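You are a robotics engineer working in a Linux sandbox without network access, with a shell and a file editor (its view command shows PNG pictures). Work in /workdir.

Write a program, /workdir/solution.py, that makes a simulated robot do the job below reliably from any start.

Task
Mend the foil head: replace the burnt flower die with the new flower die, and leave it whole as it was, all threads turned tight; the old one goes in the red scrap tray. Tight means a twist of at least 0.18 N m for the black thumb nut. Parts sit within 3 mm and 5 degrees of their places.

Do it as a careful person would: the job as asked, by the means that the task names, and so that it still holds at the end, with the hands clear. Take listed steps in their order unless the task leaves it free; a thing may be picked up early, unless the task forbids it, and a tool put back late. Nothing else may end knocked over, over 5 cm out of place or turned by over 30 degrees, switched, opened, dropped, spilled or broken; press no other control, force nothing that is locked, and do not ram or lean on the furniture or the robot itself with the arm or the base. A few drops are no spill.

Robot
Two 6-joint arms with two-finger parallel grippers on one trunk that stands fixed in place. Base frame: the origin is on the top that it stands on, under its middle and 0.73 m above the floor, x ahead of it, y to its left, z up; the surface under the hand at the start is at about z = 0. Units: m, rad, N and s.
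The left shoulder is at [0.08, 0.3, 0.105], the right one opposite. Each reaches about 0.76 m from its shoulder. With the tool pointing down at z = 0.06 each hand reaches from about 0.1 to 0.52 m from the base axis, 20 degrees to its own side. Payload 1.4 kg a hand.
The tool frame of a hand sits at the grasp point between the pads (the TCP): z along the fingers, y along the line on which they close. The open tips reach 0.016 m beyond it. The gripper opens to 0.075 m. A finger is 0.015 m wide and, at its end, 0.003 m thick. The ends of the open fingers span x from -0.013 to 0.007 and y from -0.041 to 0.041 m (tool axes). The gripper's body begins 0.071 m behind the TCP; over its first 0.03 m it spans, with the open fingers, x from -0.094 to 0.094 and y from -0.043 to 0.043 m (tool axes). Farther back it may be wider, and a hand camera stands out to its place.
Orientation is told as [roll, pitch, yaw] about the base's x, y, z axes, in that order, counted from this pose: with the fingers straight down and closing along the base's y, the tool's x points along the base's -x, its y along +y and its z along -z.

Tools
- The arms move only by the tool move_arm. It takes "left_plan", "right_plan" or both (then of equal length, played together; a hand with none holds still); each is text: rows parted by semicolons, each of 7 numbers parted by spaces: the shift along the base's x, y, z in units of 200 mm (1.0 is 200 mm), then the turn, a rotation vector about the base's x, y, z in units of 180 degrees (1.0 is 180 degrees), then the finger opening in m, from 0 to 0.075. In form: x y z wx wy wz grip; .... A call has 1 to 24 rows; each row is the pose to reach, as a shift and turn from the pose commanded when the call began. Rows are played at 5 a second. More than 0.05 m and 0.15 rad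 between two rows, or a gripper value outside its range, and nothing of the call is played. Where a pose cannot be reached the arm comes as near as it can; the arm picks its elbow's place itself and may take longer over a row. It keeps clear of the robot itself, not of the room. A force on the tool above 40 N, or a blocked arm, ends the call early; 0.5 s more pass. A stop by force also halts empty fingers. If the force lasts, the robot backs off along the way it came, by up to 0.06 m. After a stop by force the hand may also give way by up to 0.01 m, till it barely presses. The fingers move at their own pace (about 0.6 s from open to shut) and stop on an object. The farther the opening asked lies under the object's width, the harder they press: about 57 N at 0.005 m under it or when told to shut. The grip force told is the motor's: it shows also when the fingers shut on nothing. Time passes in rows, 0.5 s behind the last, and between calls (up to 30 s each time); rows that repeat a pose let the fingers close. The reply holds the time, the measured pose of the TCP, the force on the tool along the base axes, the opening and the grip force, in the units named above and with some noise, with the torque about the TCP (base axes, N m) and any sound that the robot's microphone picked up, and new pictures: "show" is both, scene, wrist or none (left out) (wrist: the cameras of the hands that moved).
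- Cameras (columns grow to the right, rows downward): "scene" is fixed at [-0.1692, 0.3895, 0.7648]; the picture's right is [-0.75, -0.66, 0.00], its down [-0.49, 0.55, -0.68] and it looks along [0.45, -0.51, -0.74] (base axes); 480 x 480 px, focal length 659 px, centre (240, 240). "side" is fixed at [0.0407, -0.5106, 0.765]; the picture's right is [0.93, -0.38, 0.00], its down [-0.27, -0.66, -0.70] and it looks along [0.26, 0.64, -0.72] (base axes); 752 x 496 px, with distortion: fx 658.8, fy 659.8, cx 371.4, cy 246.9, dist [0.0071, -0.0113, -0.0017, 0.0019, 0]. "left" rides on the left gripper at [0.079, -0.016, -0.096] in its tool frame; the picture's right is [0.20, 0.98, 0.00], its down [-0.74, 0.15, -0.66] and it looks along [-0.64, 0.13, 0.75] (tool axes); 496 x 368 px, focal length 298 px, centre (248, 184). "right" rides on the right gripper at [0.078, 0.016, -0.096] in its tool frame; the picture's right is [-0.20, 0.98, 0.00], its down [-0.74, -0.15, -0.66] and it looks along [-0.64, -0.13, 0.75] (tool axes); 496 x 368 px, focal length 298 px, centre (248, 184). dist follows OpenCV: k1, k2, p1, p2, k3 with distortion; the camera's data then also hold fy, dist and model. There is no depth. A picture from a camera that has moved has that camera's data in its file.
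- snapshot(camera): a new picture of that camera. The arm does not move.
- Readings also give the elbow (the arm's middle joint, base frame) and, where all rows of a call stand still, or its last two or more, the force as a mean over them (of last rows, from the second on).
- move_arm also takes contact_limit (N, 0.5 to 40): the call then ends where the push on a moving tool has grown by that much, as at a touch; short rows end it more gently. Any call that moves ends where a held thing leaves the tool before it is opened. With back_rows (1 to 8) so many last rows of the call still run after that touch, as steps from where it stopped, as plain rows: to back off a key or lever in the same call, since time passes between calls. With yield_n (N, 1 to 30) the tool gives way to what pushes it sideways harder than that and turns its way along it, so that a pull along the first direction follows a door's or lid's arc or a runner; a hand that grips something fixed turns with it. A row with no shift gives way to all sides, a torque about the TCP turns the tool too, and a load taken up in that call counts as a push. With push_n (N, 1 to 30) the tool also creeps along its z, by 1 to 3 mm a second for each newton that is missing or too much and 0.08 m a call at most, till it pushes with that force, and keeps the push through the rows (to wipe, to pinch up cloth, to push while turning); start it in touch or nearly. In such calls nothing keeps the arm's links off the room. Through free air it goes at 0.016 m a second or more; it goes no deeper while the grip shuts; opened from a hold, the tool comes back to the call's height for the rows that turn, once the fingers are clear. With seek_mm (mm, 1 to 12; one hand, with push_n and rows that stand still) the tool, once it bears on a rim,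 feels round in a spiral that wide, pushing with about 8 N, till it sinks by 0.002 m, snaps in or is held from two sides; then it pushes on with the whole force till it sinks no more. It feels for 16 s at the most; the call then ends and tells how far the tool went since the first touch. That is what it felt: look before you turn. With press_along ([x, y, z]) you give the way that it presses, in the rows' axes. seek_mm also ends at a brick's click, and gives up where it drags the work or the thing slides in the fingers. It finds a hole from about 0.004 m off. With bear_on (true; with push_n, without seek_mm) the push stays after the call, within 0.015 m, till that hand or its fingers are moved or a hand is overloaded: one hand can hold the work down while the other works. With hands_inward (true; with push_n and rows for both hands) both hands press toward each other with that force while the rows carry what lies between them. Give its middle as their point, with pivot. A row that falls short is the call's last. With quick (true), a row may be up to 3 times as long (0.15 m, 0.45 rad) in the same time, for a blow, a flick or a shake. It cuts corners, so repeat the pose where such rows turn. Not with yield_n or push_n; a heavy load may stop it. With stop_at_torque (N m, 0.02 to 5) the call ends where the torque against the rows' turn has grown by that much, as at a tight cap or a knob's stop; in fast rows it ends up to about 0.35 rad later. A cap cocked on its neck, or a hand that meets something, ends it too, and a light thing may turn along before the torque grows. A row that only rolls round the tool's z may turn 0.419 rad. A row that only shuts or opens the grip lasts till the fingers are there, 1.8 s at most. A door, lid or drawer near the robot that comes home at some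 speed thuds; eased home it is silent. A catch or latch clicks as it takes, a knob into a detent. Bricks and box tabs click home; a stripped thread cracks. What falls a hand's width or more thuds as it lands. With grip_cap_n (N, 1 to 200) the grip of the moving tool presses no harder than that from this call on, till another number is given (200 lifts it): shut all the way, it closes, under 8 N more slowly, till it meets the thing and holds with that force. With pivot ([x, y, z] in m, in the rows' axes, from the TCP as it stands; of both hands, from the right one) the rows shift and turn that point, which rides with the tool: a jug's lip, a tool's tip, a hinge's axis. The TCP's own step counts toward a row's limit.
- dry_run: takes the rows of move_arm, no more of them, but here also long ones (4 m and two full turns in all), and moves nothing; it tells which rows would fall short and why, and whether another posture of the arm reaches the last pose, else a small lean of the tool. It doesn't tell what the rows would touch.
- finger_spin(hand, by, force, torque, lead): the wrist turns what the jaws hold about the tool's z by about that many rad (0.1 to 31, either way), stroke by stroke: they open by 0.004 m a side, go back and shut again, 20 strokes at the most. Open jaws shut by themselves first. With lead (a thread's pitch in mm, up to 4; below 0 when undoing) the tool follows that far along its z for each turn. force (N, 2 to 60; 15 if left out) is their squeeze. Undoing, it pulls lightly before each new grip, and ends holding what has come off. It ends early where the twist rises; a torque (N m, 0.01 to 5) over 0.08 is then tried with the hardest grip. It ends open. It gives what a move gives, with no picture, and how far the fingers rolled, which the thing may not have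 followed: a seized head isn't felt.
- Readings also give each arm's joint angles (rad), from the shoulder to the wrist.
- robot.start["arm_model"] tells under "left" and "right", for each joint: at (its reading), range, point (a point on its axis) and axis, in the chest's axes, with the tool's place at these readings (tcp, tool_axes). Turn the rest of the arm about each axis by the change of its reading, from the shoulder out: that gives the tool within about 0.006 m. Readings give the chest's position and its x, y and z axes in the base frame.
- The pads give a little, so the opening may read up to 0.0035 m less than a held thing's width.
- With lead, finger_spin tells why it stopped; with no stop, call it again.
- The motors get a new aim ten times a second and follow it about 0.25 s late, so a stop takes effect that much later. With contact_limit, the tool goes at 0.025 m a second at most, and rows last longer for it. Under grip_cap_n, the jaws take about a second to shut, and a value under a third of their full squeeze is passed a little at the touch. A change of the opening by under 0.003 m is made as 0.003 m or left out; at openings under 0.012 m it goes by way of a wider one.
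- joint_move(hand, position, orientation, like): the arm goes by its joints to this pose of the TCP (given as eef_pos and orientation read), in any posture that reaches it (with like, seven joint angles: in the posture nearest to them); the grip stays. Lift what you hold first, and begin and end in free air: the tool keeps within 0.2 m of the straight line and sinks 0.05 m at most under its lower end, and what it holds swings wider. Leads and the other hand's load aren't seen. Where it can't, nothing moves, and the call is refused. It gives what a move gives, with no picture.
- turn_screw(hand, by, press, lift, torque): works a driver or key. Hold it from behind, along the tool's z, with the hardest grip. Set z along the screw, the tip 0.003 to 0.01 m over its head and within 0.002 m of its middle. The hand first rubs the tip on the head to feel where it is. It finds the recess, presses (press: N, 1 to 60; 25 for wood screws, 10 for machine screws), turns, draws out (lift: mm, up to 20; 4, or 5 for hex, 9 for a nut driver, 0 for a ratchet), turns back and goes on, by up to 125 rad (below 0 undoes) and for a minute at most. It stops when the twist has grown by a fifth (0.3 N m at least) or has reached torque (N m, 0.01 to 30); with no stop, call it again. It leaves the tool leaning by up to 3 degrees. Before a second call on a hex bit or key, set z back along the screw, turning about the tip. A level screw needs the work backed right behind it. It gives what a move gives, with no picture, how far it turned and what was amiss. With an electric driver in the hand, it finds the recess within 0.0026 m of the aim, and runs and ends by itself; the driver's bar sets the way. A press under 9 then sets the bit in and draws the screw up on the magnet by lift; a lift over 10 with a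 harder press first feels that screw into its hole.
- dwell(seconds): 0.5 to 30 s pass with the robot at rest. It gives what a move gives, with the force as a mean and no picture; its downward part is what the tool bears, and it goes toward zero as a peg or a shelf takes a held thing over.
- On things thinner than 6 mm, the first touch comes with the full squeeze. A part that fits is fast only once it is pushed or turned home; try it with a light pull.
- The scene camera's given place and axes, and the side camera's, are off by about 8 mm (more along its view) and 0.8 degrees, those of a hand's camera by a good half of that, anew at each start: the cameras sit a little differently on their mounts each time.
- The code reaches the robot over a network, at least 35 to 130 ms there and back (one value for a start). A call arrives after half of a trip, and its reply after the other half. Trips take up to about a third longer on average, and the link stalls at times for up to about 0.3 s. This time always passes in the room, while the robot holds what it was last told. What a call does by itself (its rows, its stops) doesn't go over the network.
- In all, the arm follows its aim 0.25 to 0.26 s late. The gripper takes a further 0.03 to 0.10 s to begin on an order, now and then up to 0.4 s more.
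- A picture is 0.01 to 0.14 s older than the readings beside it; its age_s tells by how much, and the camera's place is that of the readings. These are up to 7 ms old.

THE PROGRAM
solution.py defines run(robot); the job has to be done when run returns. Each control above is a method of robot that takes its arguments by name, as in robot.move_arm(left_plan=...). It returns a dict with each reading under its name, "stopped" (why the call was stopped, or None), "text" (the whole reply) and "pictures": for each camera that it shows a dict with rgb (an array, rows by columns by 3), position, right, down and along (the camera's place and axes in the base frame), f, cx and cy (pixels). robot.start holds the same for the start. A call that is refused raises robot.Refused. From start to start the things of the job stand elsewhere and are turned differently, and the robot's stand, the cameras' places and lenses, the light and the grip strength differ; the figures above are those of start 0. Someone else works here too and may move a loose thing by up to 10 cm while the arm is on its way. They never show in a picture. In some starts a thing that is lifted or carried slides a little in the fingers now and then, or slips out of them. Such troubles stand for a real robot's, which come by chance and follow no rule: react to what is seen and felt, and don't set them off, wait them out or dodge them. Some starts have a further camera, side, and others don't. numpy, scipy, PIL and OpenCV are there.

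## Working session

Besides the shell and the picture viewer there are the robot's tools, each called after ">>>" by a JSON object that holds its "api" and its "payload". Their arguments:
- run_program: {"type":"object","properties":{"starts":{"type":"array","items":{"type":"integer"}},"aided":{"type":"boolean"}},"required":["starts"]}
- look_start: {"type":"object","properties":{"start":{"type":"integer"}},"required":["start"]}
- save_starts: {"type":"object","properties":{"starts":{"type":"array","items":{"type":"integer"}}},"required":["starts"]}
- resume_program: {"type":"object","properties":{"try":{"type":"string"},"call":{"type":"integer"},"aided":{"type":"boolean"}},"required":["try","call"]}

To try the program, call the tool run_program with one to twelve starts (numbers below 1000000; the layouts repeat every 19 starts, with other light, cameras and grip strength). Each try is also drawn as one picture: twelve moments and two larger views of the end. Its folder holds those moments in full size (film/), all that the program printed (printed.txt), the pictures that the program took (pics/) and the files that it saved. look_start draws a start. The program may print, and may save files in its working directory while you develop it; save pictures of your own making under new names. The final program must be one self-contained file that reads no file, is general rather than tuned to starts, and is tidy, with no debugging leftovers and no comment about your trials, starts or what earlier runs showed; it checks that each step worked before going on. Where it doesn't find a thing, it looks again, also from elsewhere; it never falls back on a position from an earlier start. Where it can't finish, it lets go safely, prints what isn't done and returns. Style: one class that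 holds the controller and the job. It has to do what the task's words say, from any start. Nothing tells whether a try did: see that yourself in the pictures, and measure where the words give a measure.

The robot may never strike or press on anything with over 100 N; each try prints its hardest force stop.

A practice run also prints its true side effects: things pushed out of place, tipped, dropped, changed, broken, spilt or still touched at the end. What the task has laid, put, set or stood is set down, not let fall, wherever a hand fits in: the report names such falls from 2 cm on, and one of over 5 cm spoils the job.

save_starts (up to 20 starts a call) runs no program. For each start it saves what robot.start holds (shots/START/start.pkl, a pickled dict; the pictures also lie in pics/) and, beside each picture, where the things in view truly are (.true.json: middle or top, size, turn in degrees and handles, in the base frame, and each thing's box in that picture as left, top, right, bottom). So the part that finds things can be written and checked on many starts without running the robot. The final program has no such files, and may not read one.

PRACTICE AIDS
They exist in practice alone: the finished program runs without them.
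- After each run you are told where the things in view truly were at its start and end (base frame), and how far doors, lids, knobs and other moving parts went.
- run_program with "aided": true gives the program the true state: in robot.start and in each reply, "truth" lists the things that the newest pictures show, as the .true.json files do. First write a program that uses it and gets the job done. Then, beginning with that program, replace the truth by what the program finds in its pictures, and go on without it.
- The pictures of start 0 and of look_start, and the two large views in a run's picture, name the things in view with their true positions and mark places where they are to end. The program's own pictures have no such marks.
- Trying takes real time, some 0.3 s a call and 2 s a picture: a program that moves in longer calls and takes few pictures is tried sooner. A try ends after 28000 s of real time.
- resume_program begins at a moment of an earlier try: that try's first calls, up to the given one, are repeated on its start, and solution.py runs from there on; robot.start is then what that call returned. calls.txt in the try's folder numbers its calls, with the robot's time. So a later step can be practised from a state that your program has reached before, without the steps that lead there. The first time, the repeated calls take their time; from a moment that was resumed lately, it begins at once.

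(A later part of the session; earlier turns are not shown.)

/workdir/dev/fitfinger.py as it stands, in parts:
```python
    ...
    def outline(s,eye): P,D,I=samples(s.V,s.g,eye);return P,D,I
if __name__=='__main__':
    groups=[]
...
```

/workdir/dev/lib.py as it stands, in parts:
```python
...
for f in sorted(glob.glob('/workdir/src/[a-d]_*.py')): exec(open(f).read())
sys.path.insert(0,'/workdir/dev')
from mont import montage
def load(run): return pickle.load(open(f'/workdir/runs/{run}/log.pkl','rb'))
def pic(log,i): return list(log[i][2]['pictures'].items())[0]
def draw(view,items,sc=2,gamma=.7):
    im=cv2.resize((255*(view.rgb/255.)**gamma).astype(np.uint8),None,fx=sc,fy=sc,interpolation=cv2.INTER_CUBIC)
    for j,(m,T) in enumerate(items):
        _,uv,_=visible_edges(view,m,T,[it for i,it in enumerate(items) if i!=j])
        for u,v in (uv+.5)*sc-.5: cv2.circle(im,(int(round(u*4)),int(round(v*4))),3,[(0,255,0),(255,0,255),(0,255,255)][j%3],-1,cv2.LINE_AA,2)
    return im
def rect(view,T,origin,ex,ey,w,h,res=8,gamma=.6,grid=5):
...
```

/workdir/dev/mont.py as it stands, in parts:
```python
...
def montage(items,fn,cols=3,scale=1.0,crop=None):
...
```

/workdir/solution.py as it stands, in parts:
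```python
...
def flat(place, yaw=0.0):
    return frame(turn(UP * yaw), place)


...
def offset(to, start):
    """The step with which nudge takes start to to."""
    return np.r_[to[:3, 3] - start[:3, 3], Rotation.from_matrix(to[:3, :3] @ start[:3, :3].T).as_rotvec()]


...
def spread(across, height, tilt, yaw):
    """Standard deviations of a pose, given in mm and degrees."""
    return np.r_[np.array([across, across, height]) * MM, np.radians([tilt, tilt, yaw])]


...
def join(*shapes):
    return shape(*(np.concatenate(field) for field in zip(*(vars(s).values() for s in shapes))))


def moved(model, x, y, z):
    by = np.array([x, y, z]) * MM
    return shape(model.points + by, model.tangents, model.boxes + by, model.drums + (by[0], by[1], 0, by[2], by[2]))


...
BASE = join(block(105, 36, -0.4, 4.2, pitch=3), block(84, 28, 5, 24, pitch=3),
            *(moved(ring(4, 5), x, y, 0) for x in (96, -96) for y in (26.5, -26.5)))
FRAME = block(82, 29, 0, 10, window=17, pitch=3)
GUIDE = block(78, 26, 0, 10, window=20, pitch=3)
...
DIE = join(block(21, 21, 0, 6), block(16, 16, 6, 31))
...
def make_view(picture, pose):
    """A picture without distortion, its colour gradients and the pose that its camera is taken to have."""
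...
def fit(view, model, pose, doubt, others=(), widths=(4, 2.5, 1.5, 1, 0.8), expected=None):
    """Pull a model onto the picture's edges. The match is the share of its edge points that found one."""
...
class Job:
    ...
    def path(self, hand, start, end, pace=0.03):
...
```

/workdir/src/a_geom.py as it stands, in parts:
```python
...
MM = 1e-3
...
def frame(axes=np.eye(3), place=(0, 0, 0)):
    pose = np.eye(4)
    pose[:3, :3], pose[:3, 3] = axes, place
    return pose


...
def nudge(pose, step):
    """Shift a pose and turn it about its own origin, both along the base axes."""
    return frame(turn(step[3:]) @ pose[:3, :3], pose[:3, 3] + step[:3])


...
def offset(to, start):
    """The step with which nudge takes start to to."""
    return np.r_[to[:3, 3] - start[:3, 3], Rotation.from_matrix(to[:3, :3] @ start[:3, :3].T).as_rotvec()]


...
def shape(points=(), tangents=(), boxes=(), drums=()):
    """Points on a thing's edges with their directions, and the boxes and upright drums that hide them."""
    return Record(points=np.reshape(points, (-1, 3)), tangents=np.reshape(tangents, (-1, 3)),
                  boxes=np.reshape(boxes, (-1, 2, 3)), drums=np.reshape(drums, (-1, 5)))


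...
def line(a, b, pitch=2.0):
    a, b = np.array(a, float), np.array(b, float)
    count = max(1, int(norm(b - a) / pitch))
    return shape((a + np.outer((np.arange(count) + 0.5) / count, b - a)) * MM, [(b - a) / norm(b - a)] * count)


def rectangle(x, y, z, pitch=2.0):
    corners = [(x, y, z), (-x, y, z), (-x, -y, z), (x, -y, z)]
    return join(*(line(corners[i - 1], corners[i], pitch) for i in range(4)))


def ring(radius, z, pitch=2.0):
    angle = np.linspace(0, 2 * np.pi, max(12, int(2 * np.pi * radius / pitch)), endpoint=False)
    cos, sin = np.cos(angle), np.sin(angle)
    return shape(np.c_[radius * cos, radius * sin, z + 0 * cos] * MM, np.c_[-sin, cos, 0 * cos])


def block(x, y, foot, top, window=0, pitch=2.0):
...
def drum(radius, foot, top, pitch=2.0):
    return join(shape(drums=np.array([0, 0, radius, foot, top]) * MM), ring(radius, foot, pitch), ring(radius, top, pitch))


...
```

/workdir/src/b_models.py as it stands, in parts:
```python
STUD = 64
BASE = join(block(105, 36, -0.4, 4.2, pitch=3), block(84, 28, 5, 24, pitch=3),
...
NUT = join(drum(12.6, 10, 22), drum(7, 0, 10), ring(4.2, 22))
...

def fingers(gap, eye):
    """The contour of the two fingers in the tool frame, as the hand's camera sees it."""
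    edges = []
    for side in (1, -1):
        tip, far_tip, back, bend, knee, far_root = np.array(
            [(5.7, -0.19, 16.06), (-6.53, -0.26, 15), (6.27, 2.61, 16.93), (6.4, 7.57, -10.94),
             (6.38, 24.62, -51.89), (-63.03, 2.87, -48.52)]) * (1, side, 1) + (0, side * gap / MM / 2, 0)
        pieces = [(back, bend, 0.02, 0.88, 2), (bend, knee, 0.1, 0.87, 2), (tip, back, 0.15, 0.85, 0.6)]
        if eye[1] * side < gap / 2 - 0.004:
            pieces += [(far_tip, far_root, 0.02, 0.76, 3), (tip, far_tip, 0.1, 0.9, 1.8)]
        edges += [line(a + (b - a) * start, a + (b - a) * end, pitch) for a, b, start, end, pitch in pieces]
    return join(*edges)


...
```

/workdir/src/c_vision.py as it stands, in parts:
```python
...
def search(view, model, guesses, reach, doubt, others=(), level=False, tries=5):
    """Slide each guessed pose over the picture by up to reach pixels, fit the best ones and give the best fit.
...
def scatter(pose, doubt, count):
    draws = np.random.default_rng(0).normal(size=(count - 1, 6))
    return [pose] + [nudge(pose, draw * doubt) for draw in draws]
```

View /tmp/m.png

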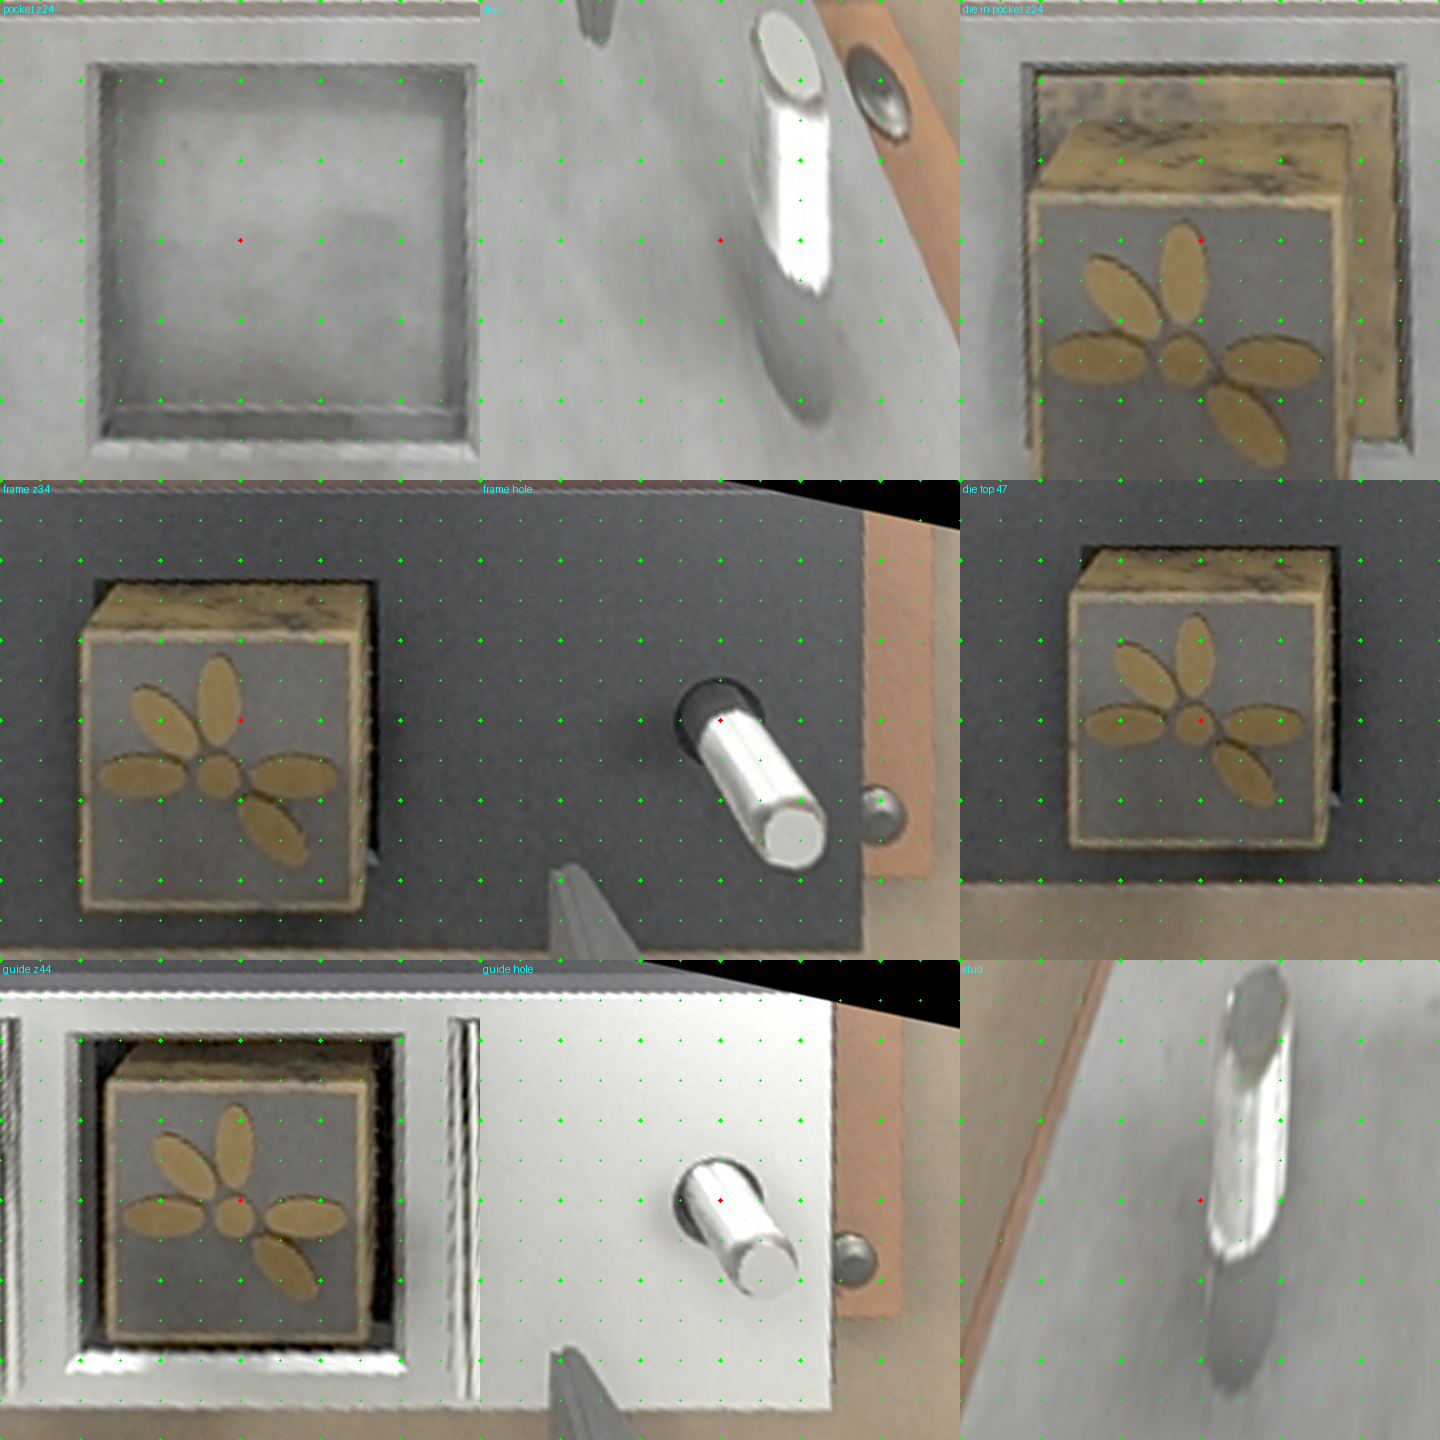

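```bash
cd /workdir && cat > dev/replay.py <<'E'
import pickle,os,sys
class Fake:
    class Refused(Exception): pass
    def __init__(s,log): s.log=log;s.i=0;s.start=log[0][2]
    def __getattr__(s,name):
        def f(**k):
            s.i+=1
            assert s.log[s.i][0]==name,(s.i,name,s.log[s.i][0])
            return s.log[s.i][2]
        return f
def replay(run,source=None,patch=None):
    log=pickle.load(open(f'/workdir/runs/{run}/log.pkl','rb'))
    g={'__name__':'sol'};exec(open(source or f'/workdir/runs/{run}/solution.py').read(),g)
    os.makedirs('/tmp/rp',exist_ok=True);os.chdir('/tmp/rp')
    views={}
    look=g['Job'].look
    def spy(s,*a,**k):
        v=look(s,*a,**k);views[len(s.log)-1]=v;v.job=s;return v
    g['Job'].look=spy;g['Dev'].save=lambda s:None
    if patch: patch(g)
    g['run'](Fake(log))
    return views
E
cat > /tmp/t.py <<'E'
import sys;sys.path.insert(0,'/workdir/dev')
from replay import *
import time;t=time.time()
V=replay('008_start2');print(time.time()-t)
pickle.dump({i:(v.pose,v.tool,v.open) for i,v in V.items()},open('/workdir/runs/008_start2/views.pkl','wb'))
E
python3 /tmp/t.py
cat >> dev/lib.py <<'E'
def views(run):
    log=load(run);out={}
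    for i,(pose,tool,op) in pickle.load(open(f'/workdir/runs/{run}/views.pkl','rb')).items():
        v=make_view(pic(log,i)[1],pose);v.tool=tool;v.open=op;out[i]=v
    return out
E
cat > /tmp/t.py <<'E'
exec(open('/workdir/dev/lib.py').read())
V=views('008_start2');H=flat((.31,-.08,0),np.pi/2)
X,Y,Z=np.eye(3)
def get(i,parts):
    v=V[i];m=join(BASE,*parts)
    f=fit(v,m,H,spread(2,2,.5,.5),widths=(2,1.5,1,.8));print(i,f.match,f.count,offset(f.pose,H)*(1e3,1e3,1e3,57,57,57))
    return v,f.pose
F=moved(FRAME,0,0,24);G=moved(GUIDE,0,0,34);D=moved(DIE,0,0,16)
out=[]
v,T=get(288,[]);out+=[('pocket z24',rect(v,T,(0,0,24),X,Y,60,60)),('stud',rect(v,T,(64,0,44),X,Z,60,60)),('pocket z16',rect(v,T,(0,0,16),X,Y,60,60))]
v,T=get(281,[]);out+=[('stud',rect(v,T,(-64,0,44),Y,Z,60,60)),('stud far',rect(v,T,(64,0,44),Y,Z,60,60)),('end',rect(v,T,(-84,0,14),Y,Z,60,60))]
montage(out,'/tmp/m.png',3)
E
python3 /tmp/t.py
```

```text
6.382051944732666
288 0.7771347335176475 334 [ 0.18941857  0.29032189  0.18344835  0.00045073 -0.10984544  0.01397916]
281 0.6696891856403129 348 [-0.05822504  0.03866561  0.60911588 -0.17537046 -0.47780504  0.01306394]
```

View /tmp/m.png

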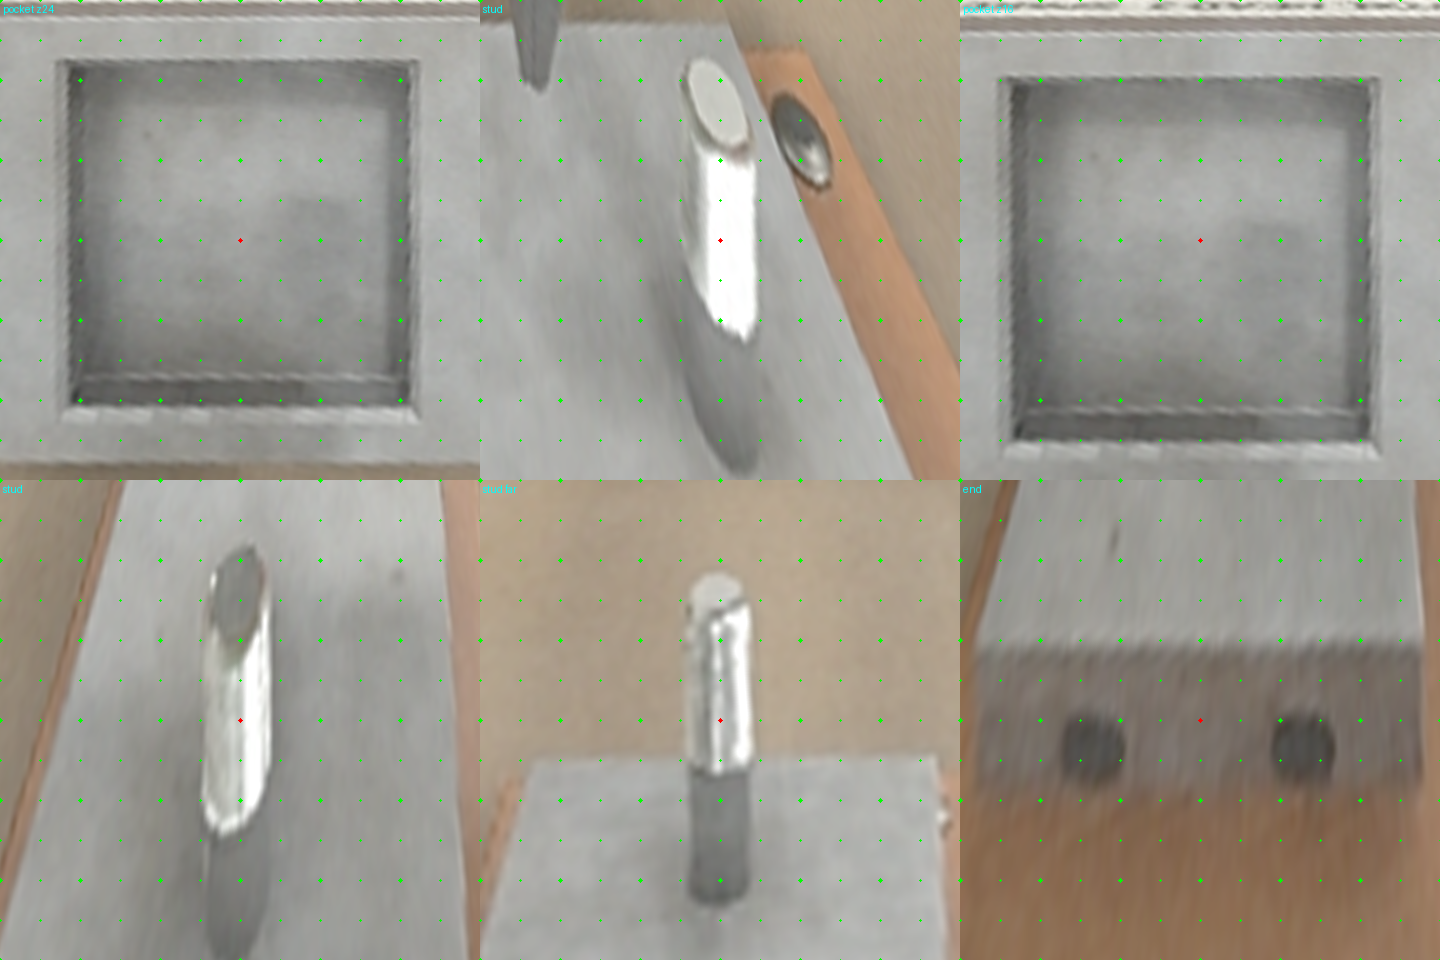

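```bash
cd /workdir && python3 dev/mont.py runs/008_start2 83,85,88,196,198,207,232,234,243,268,277,94 3 1
```

```text
(no output)
```

View /tmp/m.png

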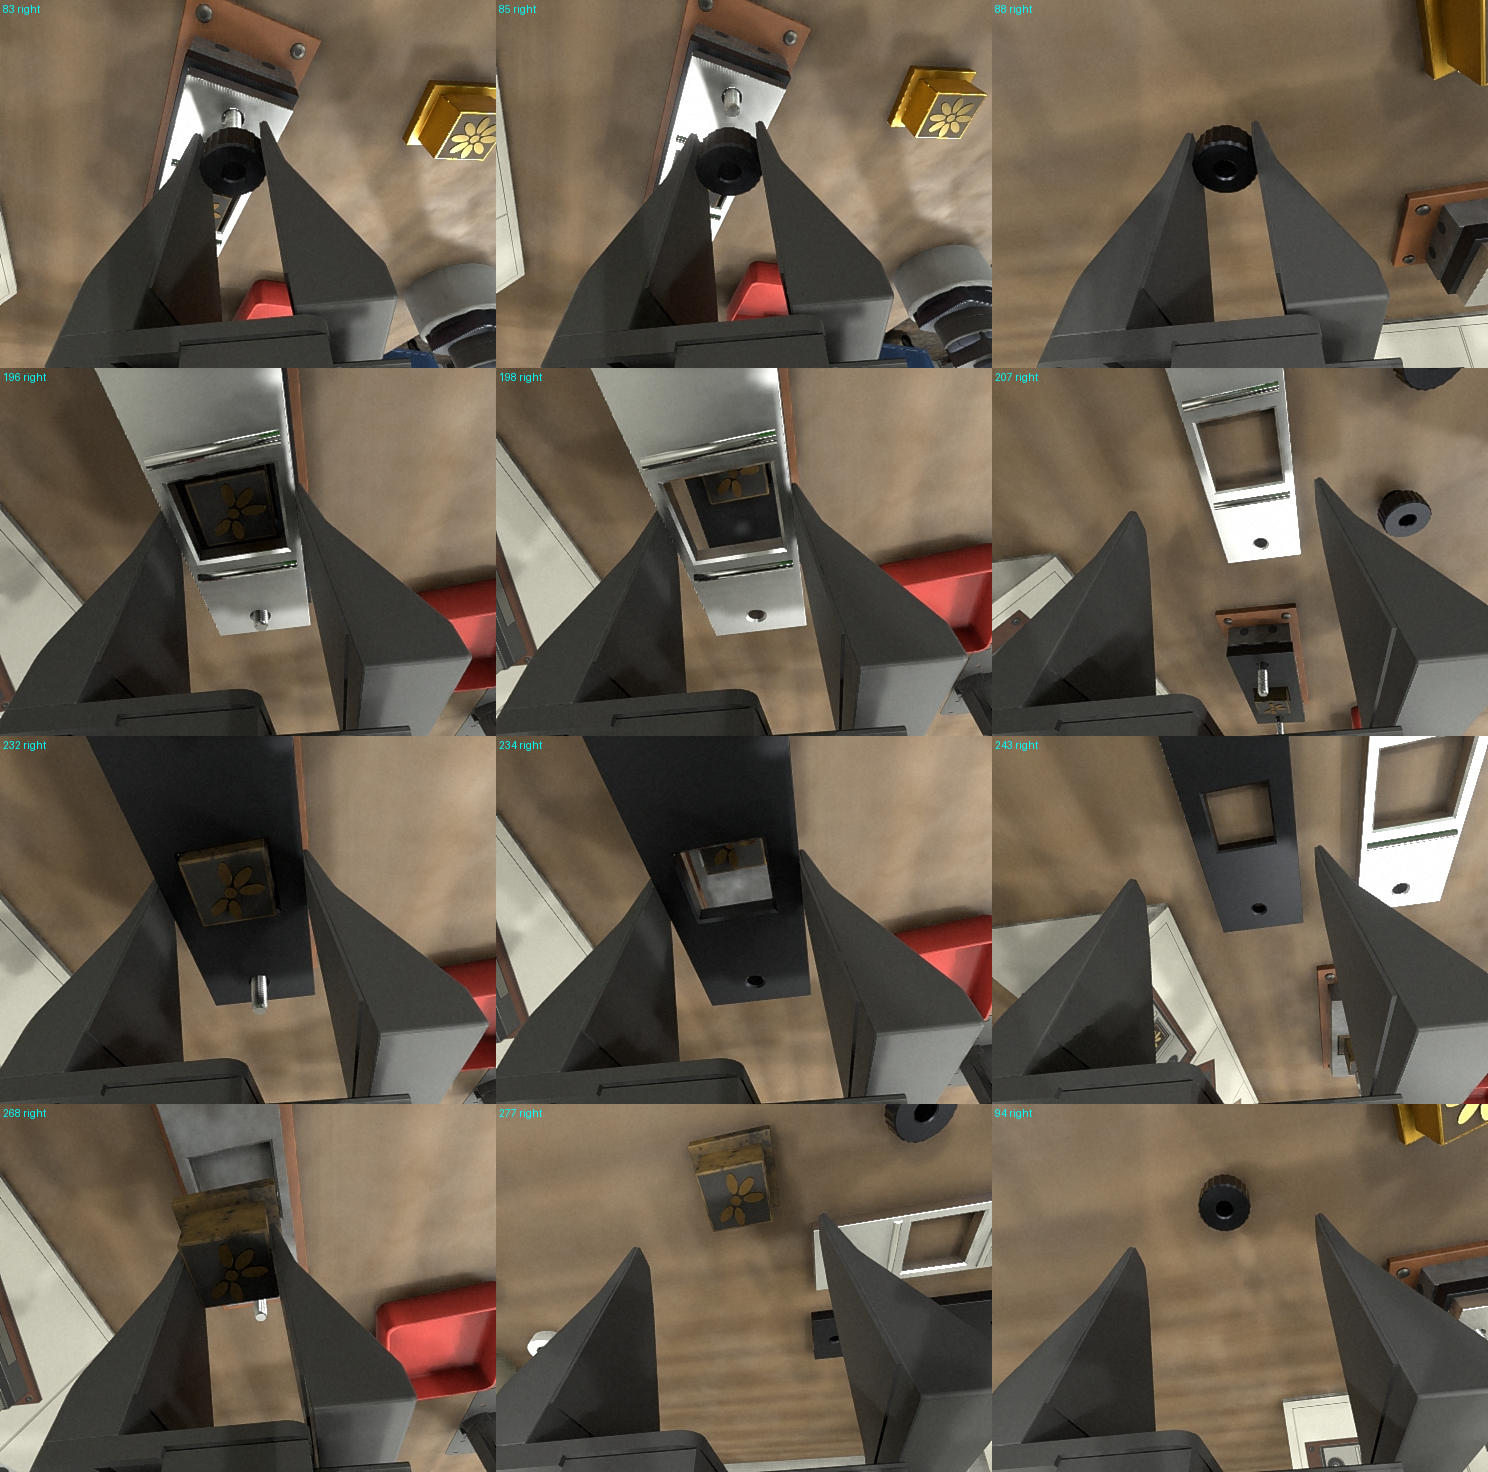

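```bash
cd /workdir && cat > /tmp/t.py <<'E'
exec(open('/workdir/dev/lib.py').read())
V=views('008_start2');print(sorted(V))
X,Y,Z=np.eye(3)
def get(i,m,T):
    v=V[i]
    f=search(v,m,scatter(T,spread(0,2,1,1),10),24,spread(8,3,1,3));print(i,round(f.match,2),f.count,(offset(f.pose,T)*(1e3,1e3,1e3,57,57,57)).round(1))
    return v,f.pose
out=[]
v,T=get(211,GUIDE,flat((.292,-.327,0),np.pi/2));out+=[('guide top',rect(v,T,(15,0,10),X,Y,60,60))]
v,T=get(209,GUIDE,flat((.292,-.327,0),np.pi/2));out+=[('guide top',rect(v,T,(-55,0,10),X,Y,60,60))]
v,T=get(247,FRAME,flat((.382,-.328,0),np.pi/2));out+=[('frame top',rect(v,T,(0,0,10),X,Y,60,60,gamma=.45))]
v,T=get(245,FRAME,flat((.382,-.328,0),np.pi/2));out+=[('frame top',rect(v,T,(-55,0,10),X,Y,60,60,gamma=.45))]
v,T=get(94,NUT,flat((.205,-.276,0),0));out+=[('nut top',rect(v,T,(0,0,22),X,Y,60,60,gamma=.45))]
v,T=get(277,DIE,flat((.226,-.444,0),0));out+=[('die side',rect(v,T,(-16,0,16),Y,Z,60,60))]
montage(out,'/tmp/m.png',3)
E
python3 /tmp/t.py
```

```text
[6, 8, 10, 12, 67, 75, 83, 85, 88, 90, 94, 98, 100, 102, 104, 159, 167, 169, 171, 173, 177, 180, 182, 184, 187, 190, 192, 194, 196, 198, 201, 203, 207, 209, 212, 216, 218, 220, 223, 226, 228, 230, 232, 234, 237, 239, 243, 245, 248, 252, 254, 256, 259, 262, 264, 266, 268, 271, 273, 277, 281, 283, 285, 288]Traceback (most recent call last):
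  File "/tmp/t.py", line 9, in <module>
    v,T=get(211,GUIDE,flat((.292,-.327,0),np.pi/2));out+=[('guide top',rect(v,T,(15,0,10),X,Y,60,60))]
        ~~~^^^^^^^^^^^^^^^^^^^^^^^^^^^^^^^^^^^^^^^^
  File "/tmp/t.py", line 5, in get
    v=V[i]
      ~^^^
KeyError: 211
```

View /tmp/m.png

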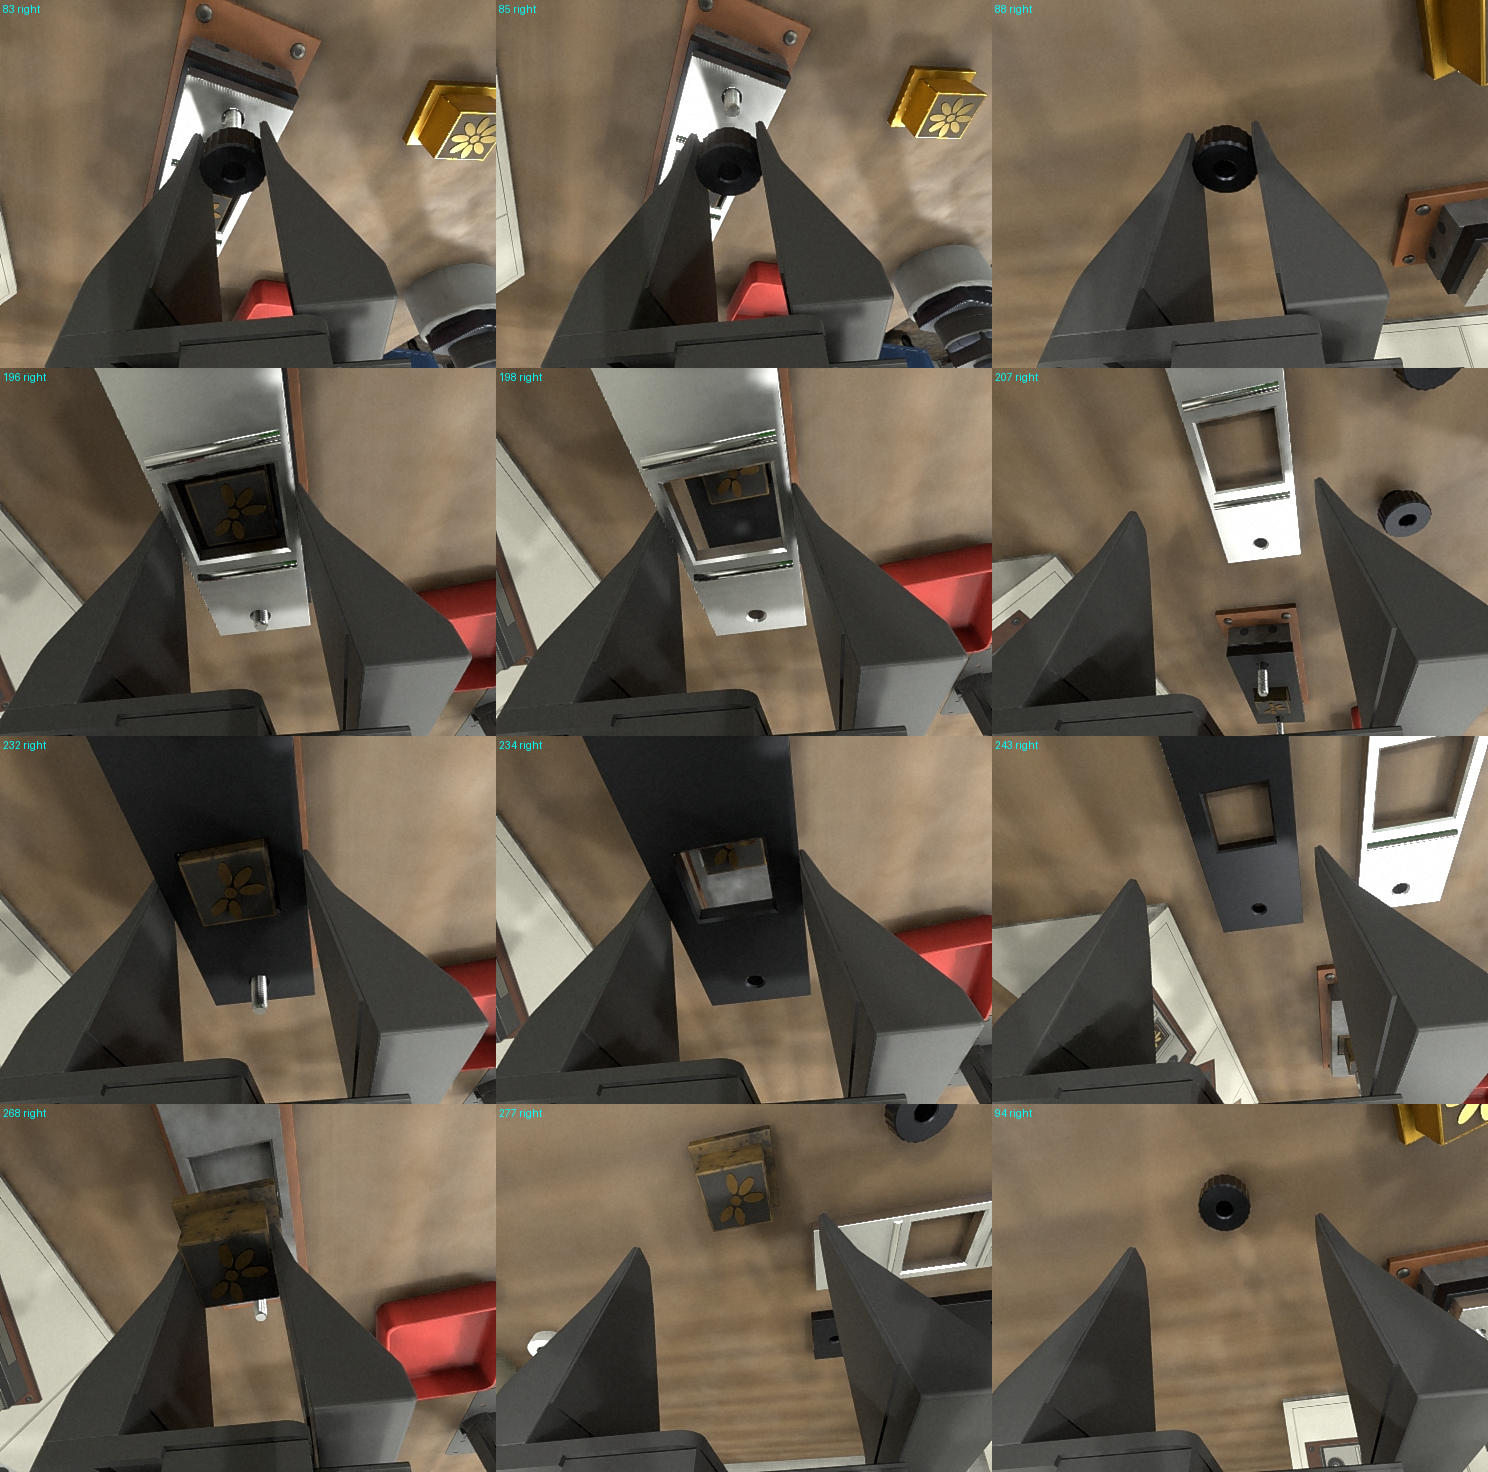

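```bash
cd /workdir && sed -i 's/get(211/get(212/; s/get(247/get(248/' /tmp/t.py && python3 /tmp/t.py | tail -6
```

```text
212 0.68 264 [-0.9 -2.5  0.5 -0.5  0.3  0.1]
209 0.79 248 [-0.7 -4.5  0.1 -0.6  0.3  0.1]
248 0.87 257 [-0.8 -2.2 -0.4 -0.2  0.3 -0.3]
245 0.81 233 [-0.2 -2.6 -1.5 -0.7 -0.  -0.3]
94 0.9 87 [-0.9 -3.6  2.6 -1.1 -0.2  0.7]
277 0.64 191 [-3.5 -4.5 -0.9 -1.7  0.7 -0.2]
```

View /tmp/m.png

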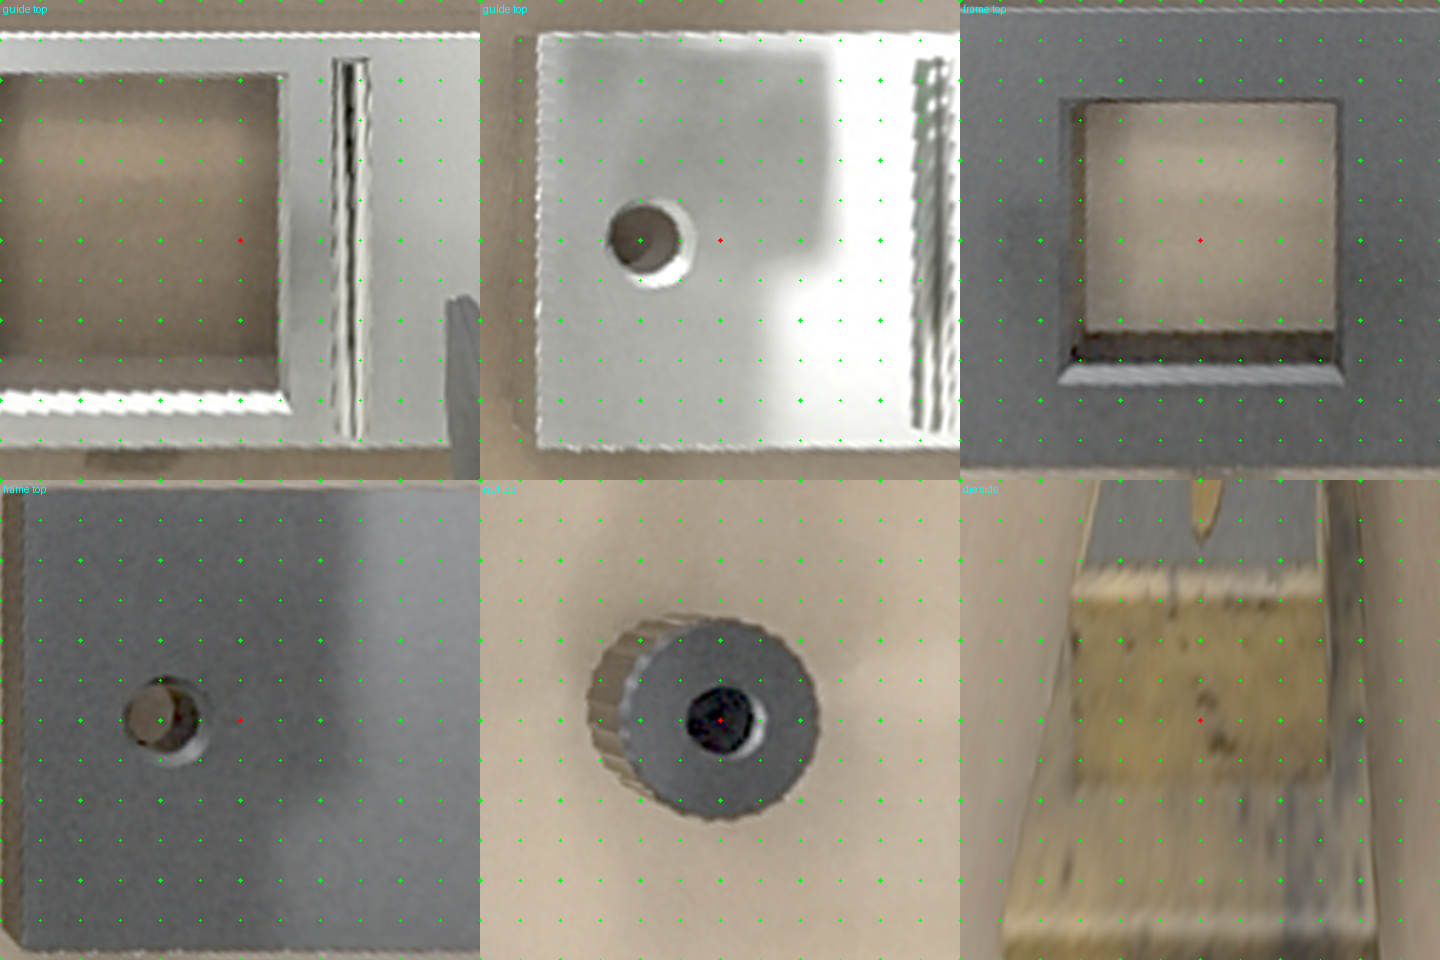

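```bash
cd /workdir && python3 - <<'E'
s=open('src/a_geom.py').read()
s=s.replace('''    return np.r_[to[:3, 3] - start[:3, 3], Rotation.from_matrix(to[:3, :3] @ start[:3, :3].T).as_rotvec()]
''','''    return np.concatenate([to[:3, 3] - start[:3, 3], cv2.Rodrigues(to[:3, :3] @ start[:3, :3].T)[0].ravel()])


def spun(pose, angle):
    """The pose turned about the vertical through its origin."""
    return nudge(pose, np.array([0, 0, 0, 0, 0, angle]))
''')
open('src/a_geom.py','w').write(s)
s=open('src/b_models.py').read()
a=s.index('STUD = 64');b=s.index('def fingers')
s=s[:a]+'''def pair(model, x):
    return join(moved(model, x, 0, 0), moved(model, -x, 0, 0))


def kind(model, half, height, grip=0, width=0, turns=2):
    """A thing's model and size, the height and width at which it is gripped, and its turns of symmetry."""
    return Record(model=model, half=np.array(half) * MM, height=height * MM, grip=grip * MM, width=width * MM, turns=turns)


STUD_X, STUD_TOP, THREAD_START, PITCH = 64, 60.5, 52, 1.25
BASE = kind(join(block(105, 36, -0.4, 4.2, pitch=3), block(84, 28, 5, 24, window=22.6, pitch=3),
                 shape(boxes=np.array([(-23, -23, 4), (23, 23, 15.8)]) * MM), pair(drum(4, 24, 60), STUD_X),
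                 pair(moved(ring(4, 5), 0, 26.5, 0), 96), pair(moved(ring(4, 5), 0, -26.5, 0), 96)), (105, 36), 66)
FRAME = kind(join(block(82, 29, 0, 10, window=17.6, pitch=3), pair(ring(5.6, 10), STUD_X)), (82, 29), 10, 18, 58)
GUIDE = kind(join(block(78, 26, 0, 10, window=21.1, pitch=3), pair(ring(5.6, 10), STUD_X),
                  pair(pair(line((0, -22, 11), (0, 22, 11), 3), 2), 29)), (78, 26), 12, 18, 52)
NUT = kind(join(drum(12.6, 10, 22), drum(7, 0, 10), ring(4.4, 21.7)), (13, 13), 22, 22, 25, turns=12)
DIE = kind(join(block(21, 21, 0, 8), block(16, 16, 8, 31.3)), (21, 21), 32, 30, 32, turns=4)
TRAY = kind(join(rectangle(59, 49, 30, 3), rectangle(57, 47, 4, 3)), (60, 50), 30)


'''+s[b:]
s=s.replace("def pair(model, x):\n    return join(moved(model, x, 0, 0), moved(model, -x, 0, 0))\n\n\n","def pair(model, x):\n    return join(moved(model, x, 0, 0), moved(model, -x, 0, 0))\n\n\n")
open('src/b_models.py','w').write(s)
E
cat > /tmp/t.py <<'E'
exec(open('/workdir/dev/lib.py').read())
V=views('008_start2');H=flat((.31,-.08,0),np.pi/2)
out=[]
def go(i,m,T,d):
    v=V[i];f=fit(v,m,T,d);print(i,round(f.match,2),f.count,(offset(f.pose,T)*(1e3,1e3,1e3,57,57,57)).round(1),(np.sqrt(np.diag(inv(f.information+np.diag(d**-2))))*(1e3,1e3,1e3,57,57,57)).round(1))
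    out.append((i,draw(v,[(m,f.pose)],2)[:560,200:760]))
B=BASE.model;D=moved(DIE.model,0,0,16)
for i,m in ((283,B),(288,B),(254,join(B,D))): go(i,m,H,spread(5,5,2,2))
for i,i0,k,seat in ((198,194,GUIDE,(0,0,34)),(234,230,FRAME,(0,0,24)),(268,266,DIE,(0,0,16))):
    hold=inv(V[i0].tool)@H@frame(place=np.array(seat)*MM)
    go(i,k.model,V[i].tool@hold,spread(3,3,3,3))
montage(out,'/tmp/m.png',3,.9)
E
python3 /tmp/t.py
```

```text
283 0.67 349 [-0.3 -0.2  1.3 -1.  -0.2 -0.1] [0.1 0.3 0.4 0.2 0.3 0.1]
288 0.69 515 [0.1 0.1 0.3 0.3 0.1 0.1] [0.1 0.1 0.2 0.1 0.2 0.1]
254 0.64 540 [-0.  -0.1  0.  -0.4  0.   0. ] [0.1 0.2 0.3 0.2 0.2 0.1]
198 0.79 223 [ 0.2 -0.1  0.6 -0.2  0.5  0. ] [0.1 0.2 0.3 0.2 0.5 0.1]
234 0.78 153 [-0.   0.7  0.1 -0.2  0.6 -0. ] [0.1 0.3 0.3 0.2 0.6 0.1]
268 0.61 118 [ 0.   0.9 -2.3 -2.3 -2.  -0.5] [0.3 0.2 0.5 0.5 1.1 0.7]
```

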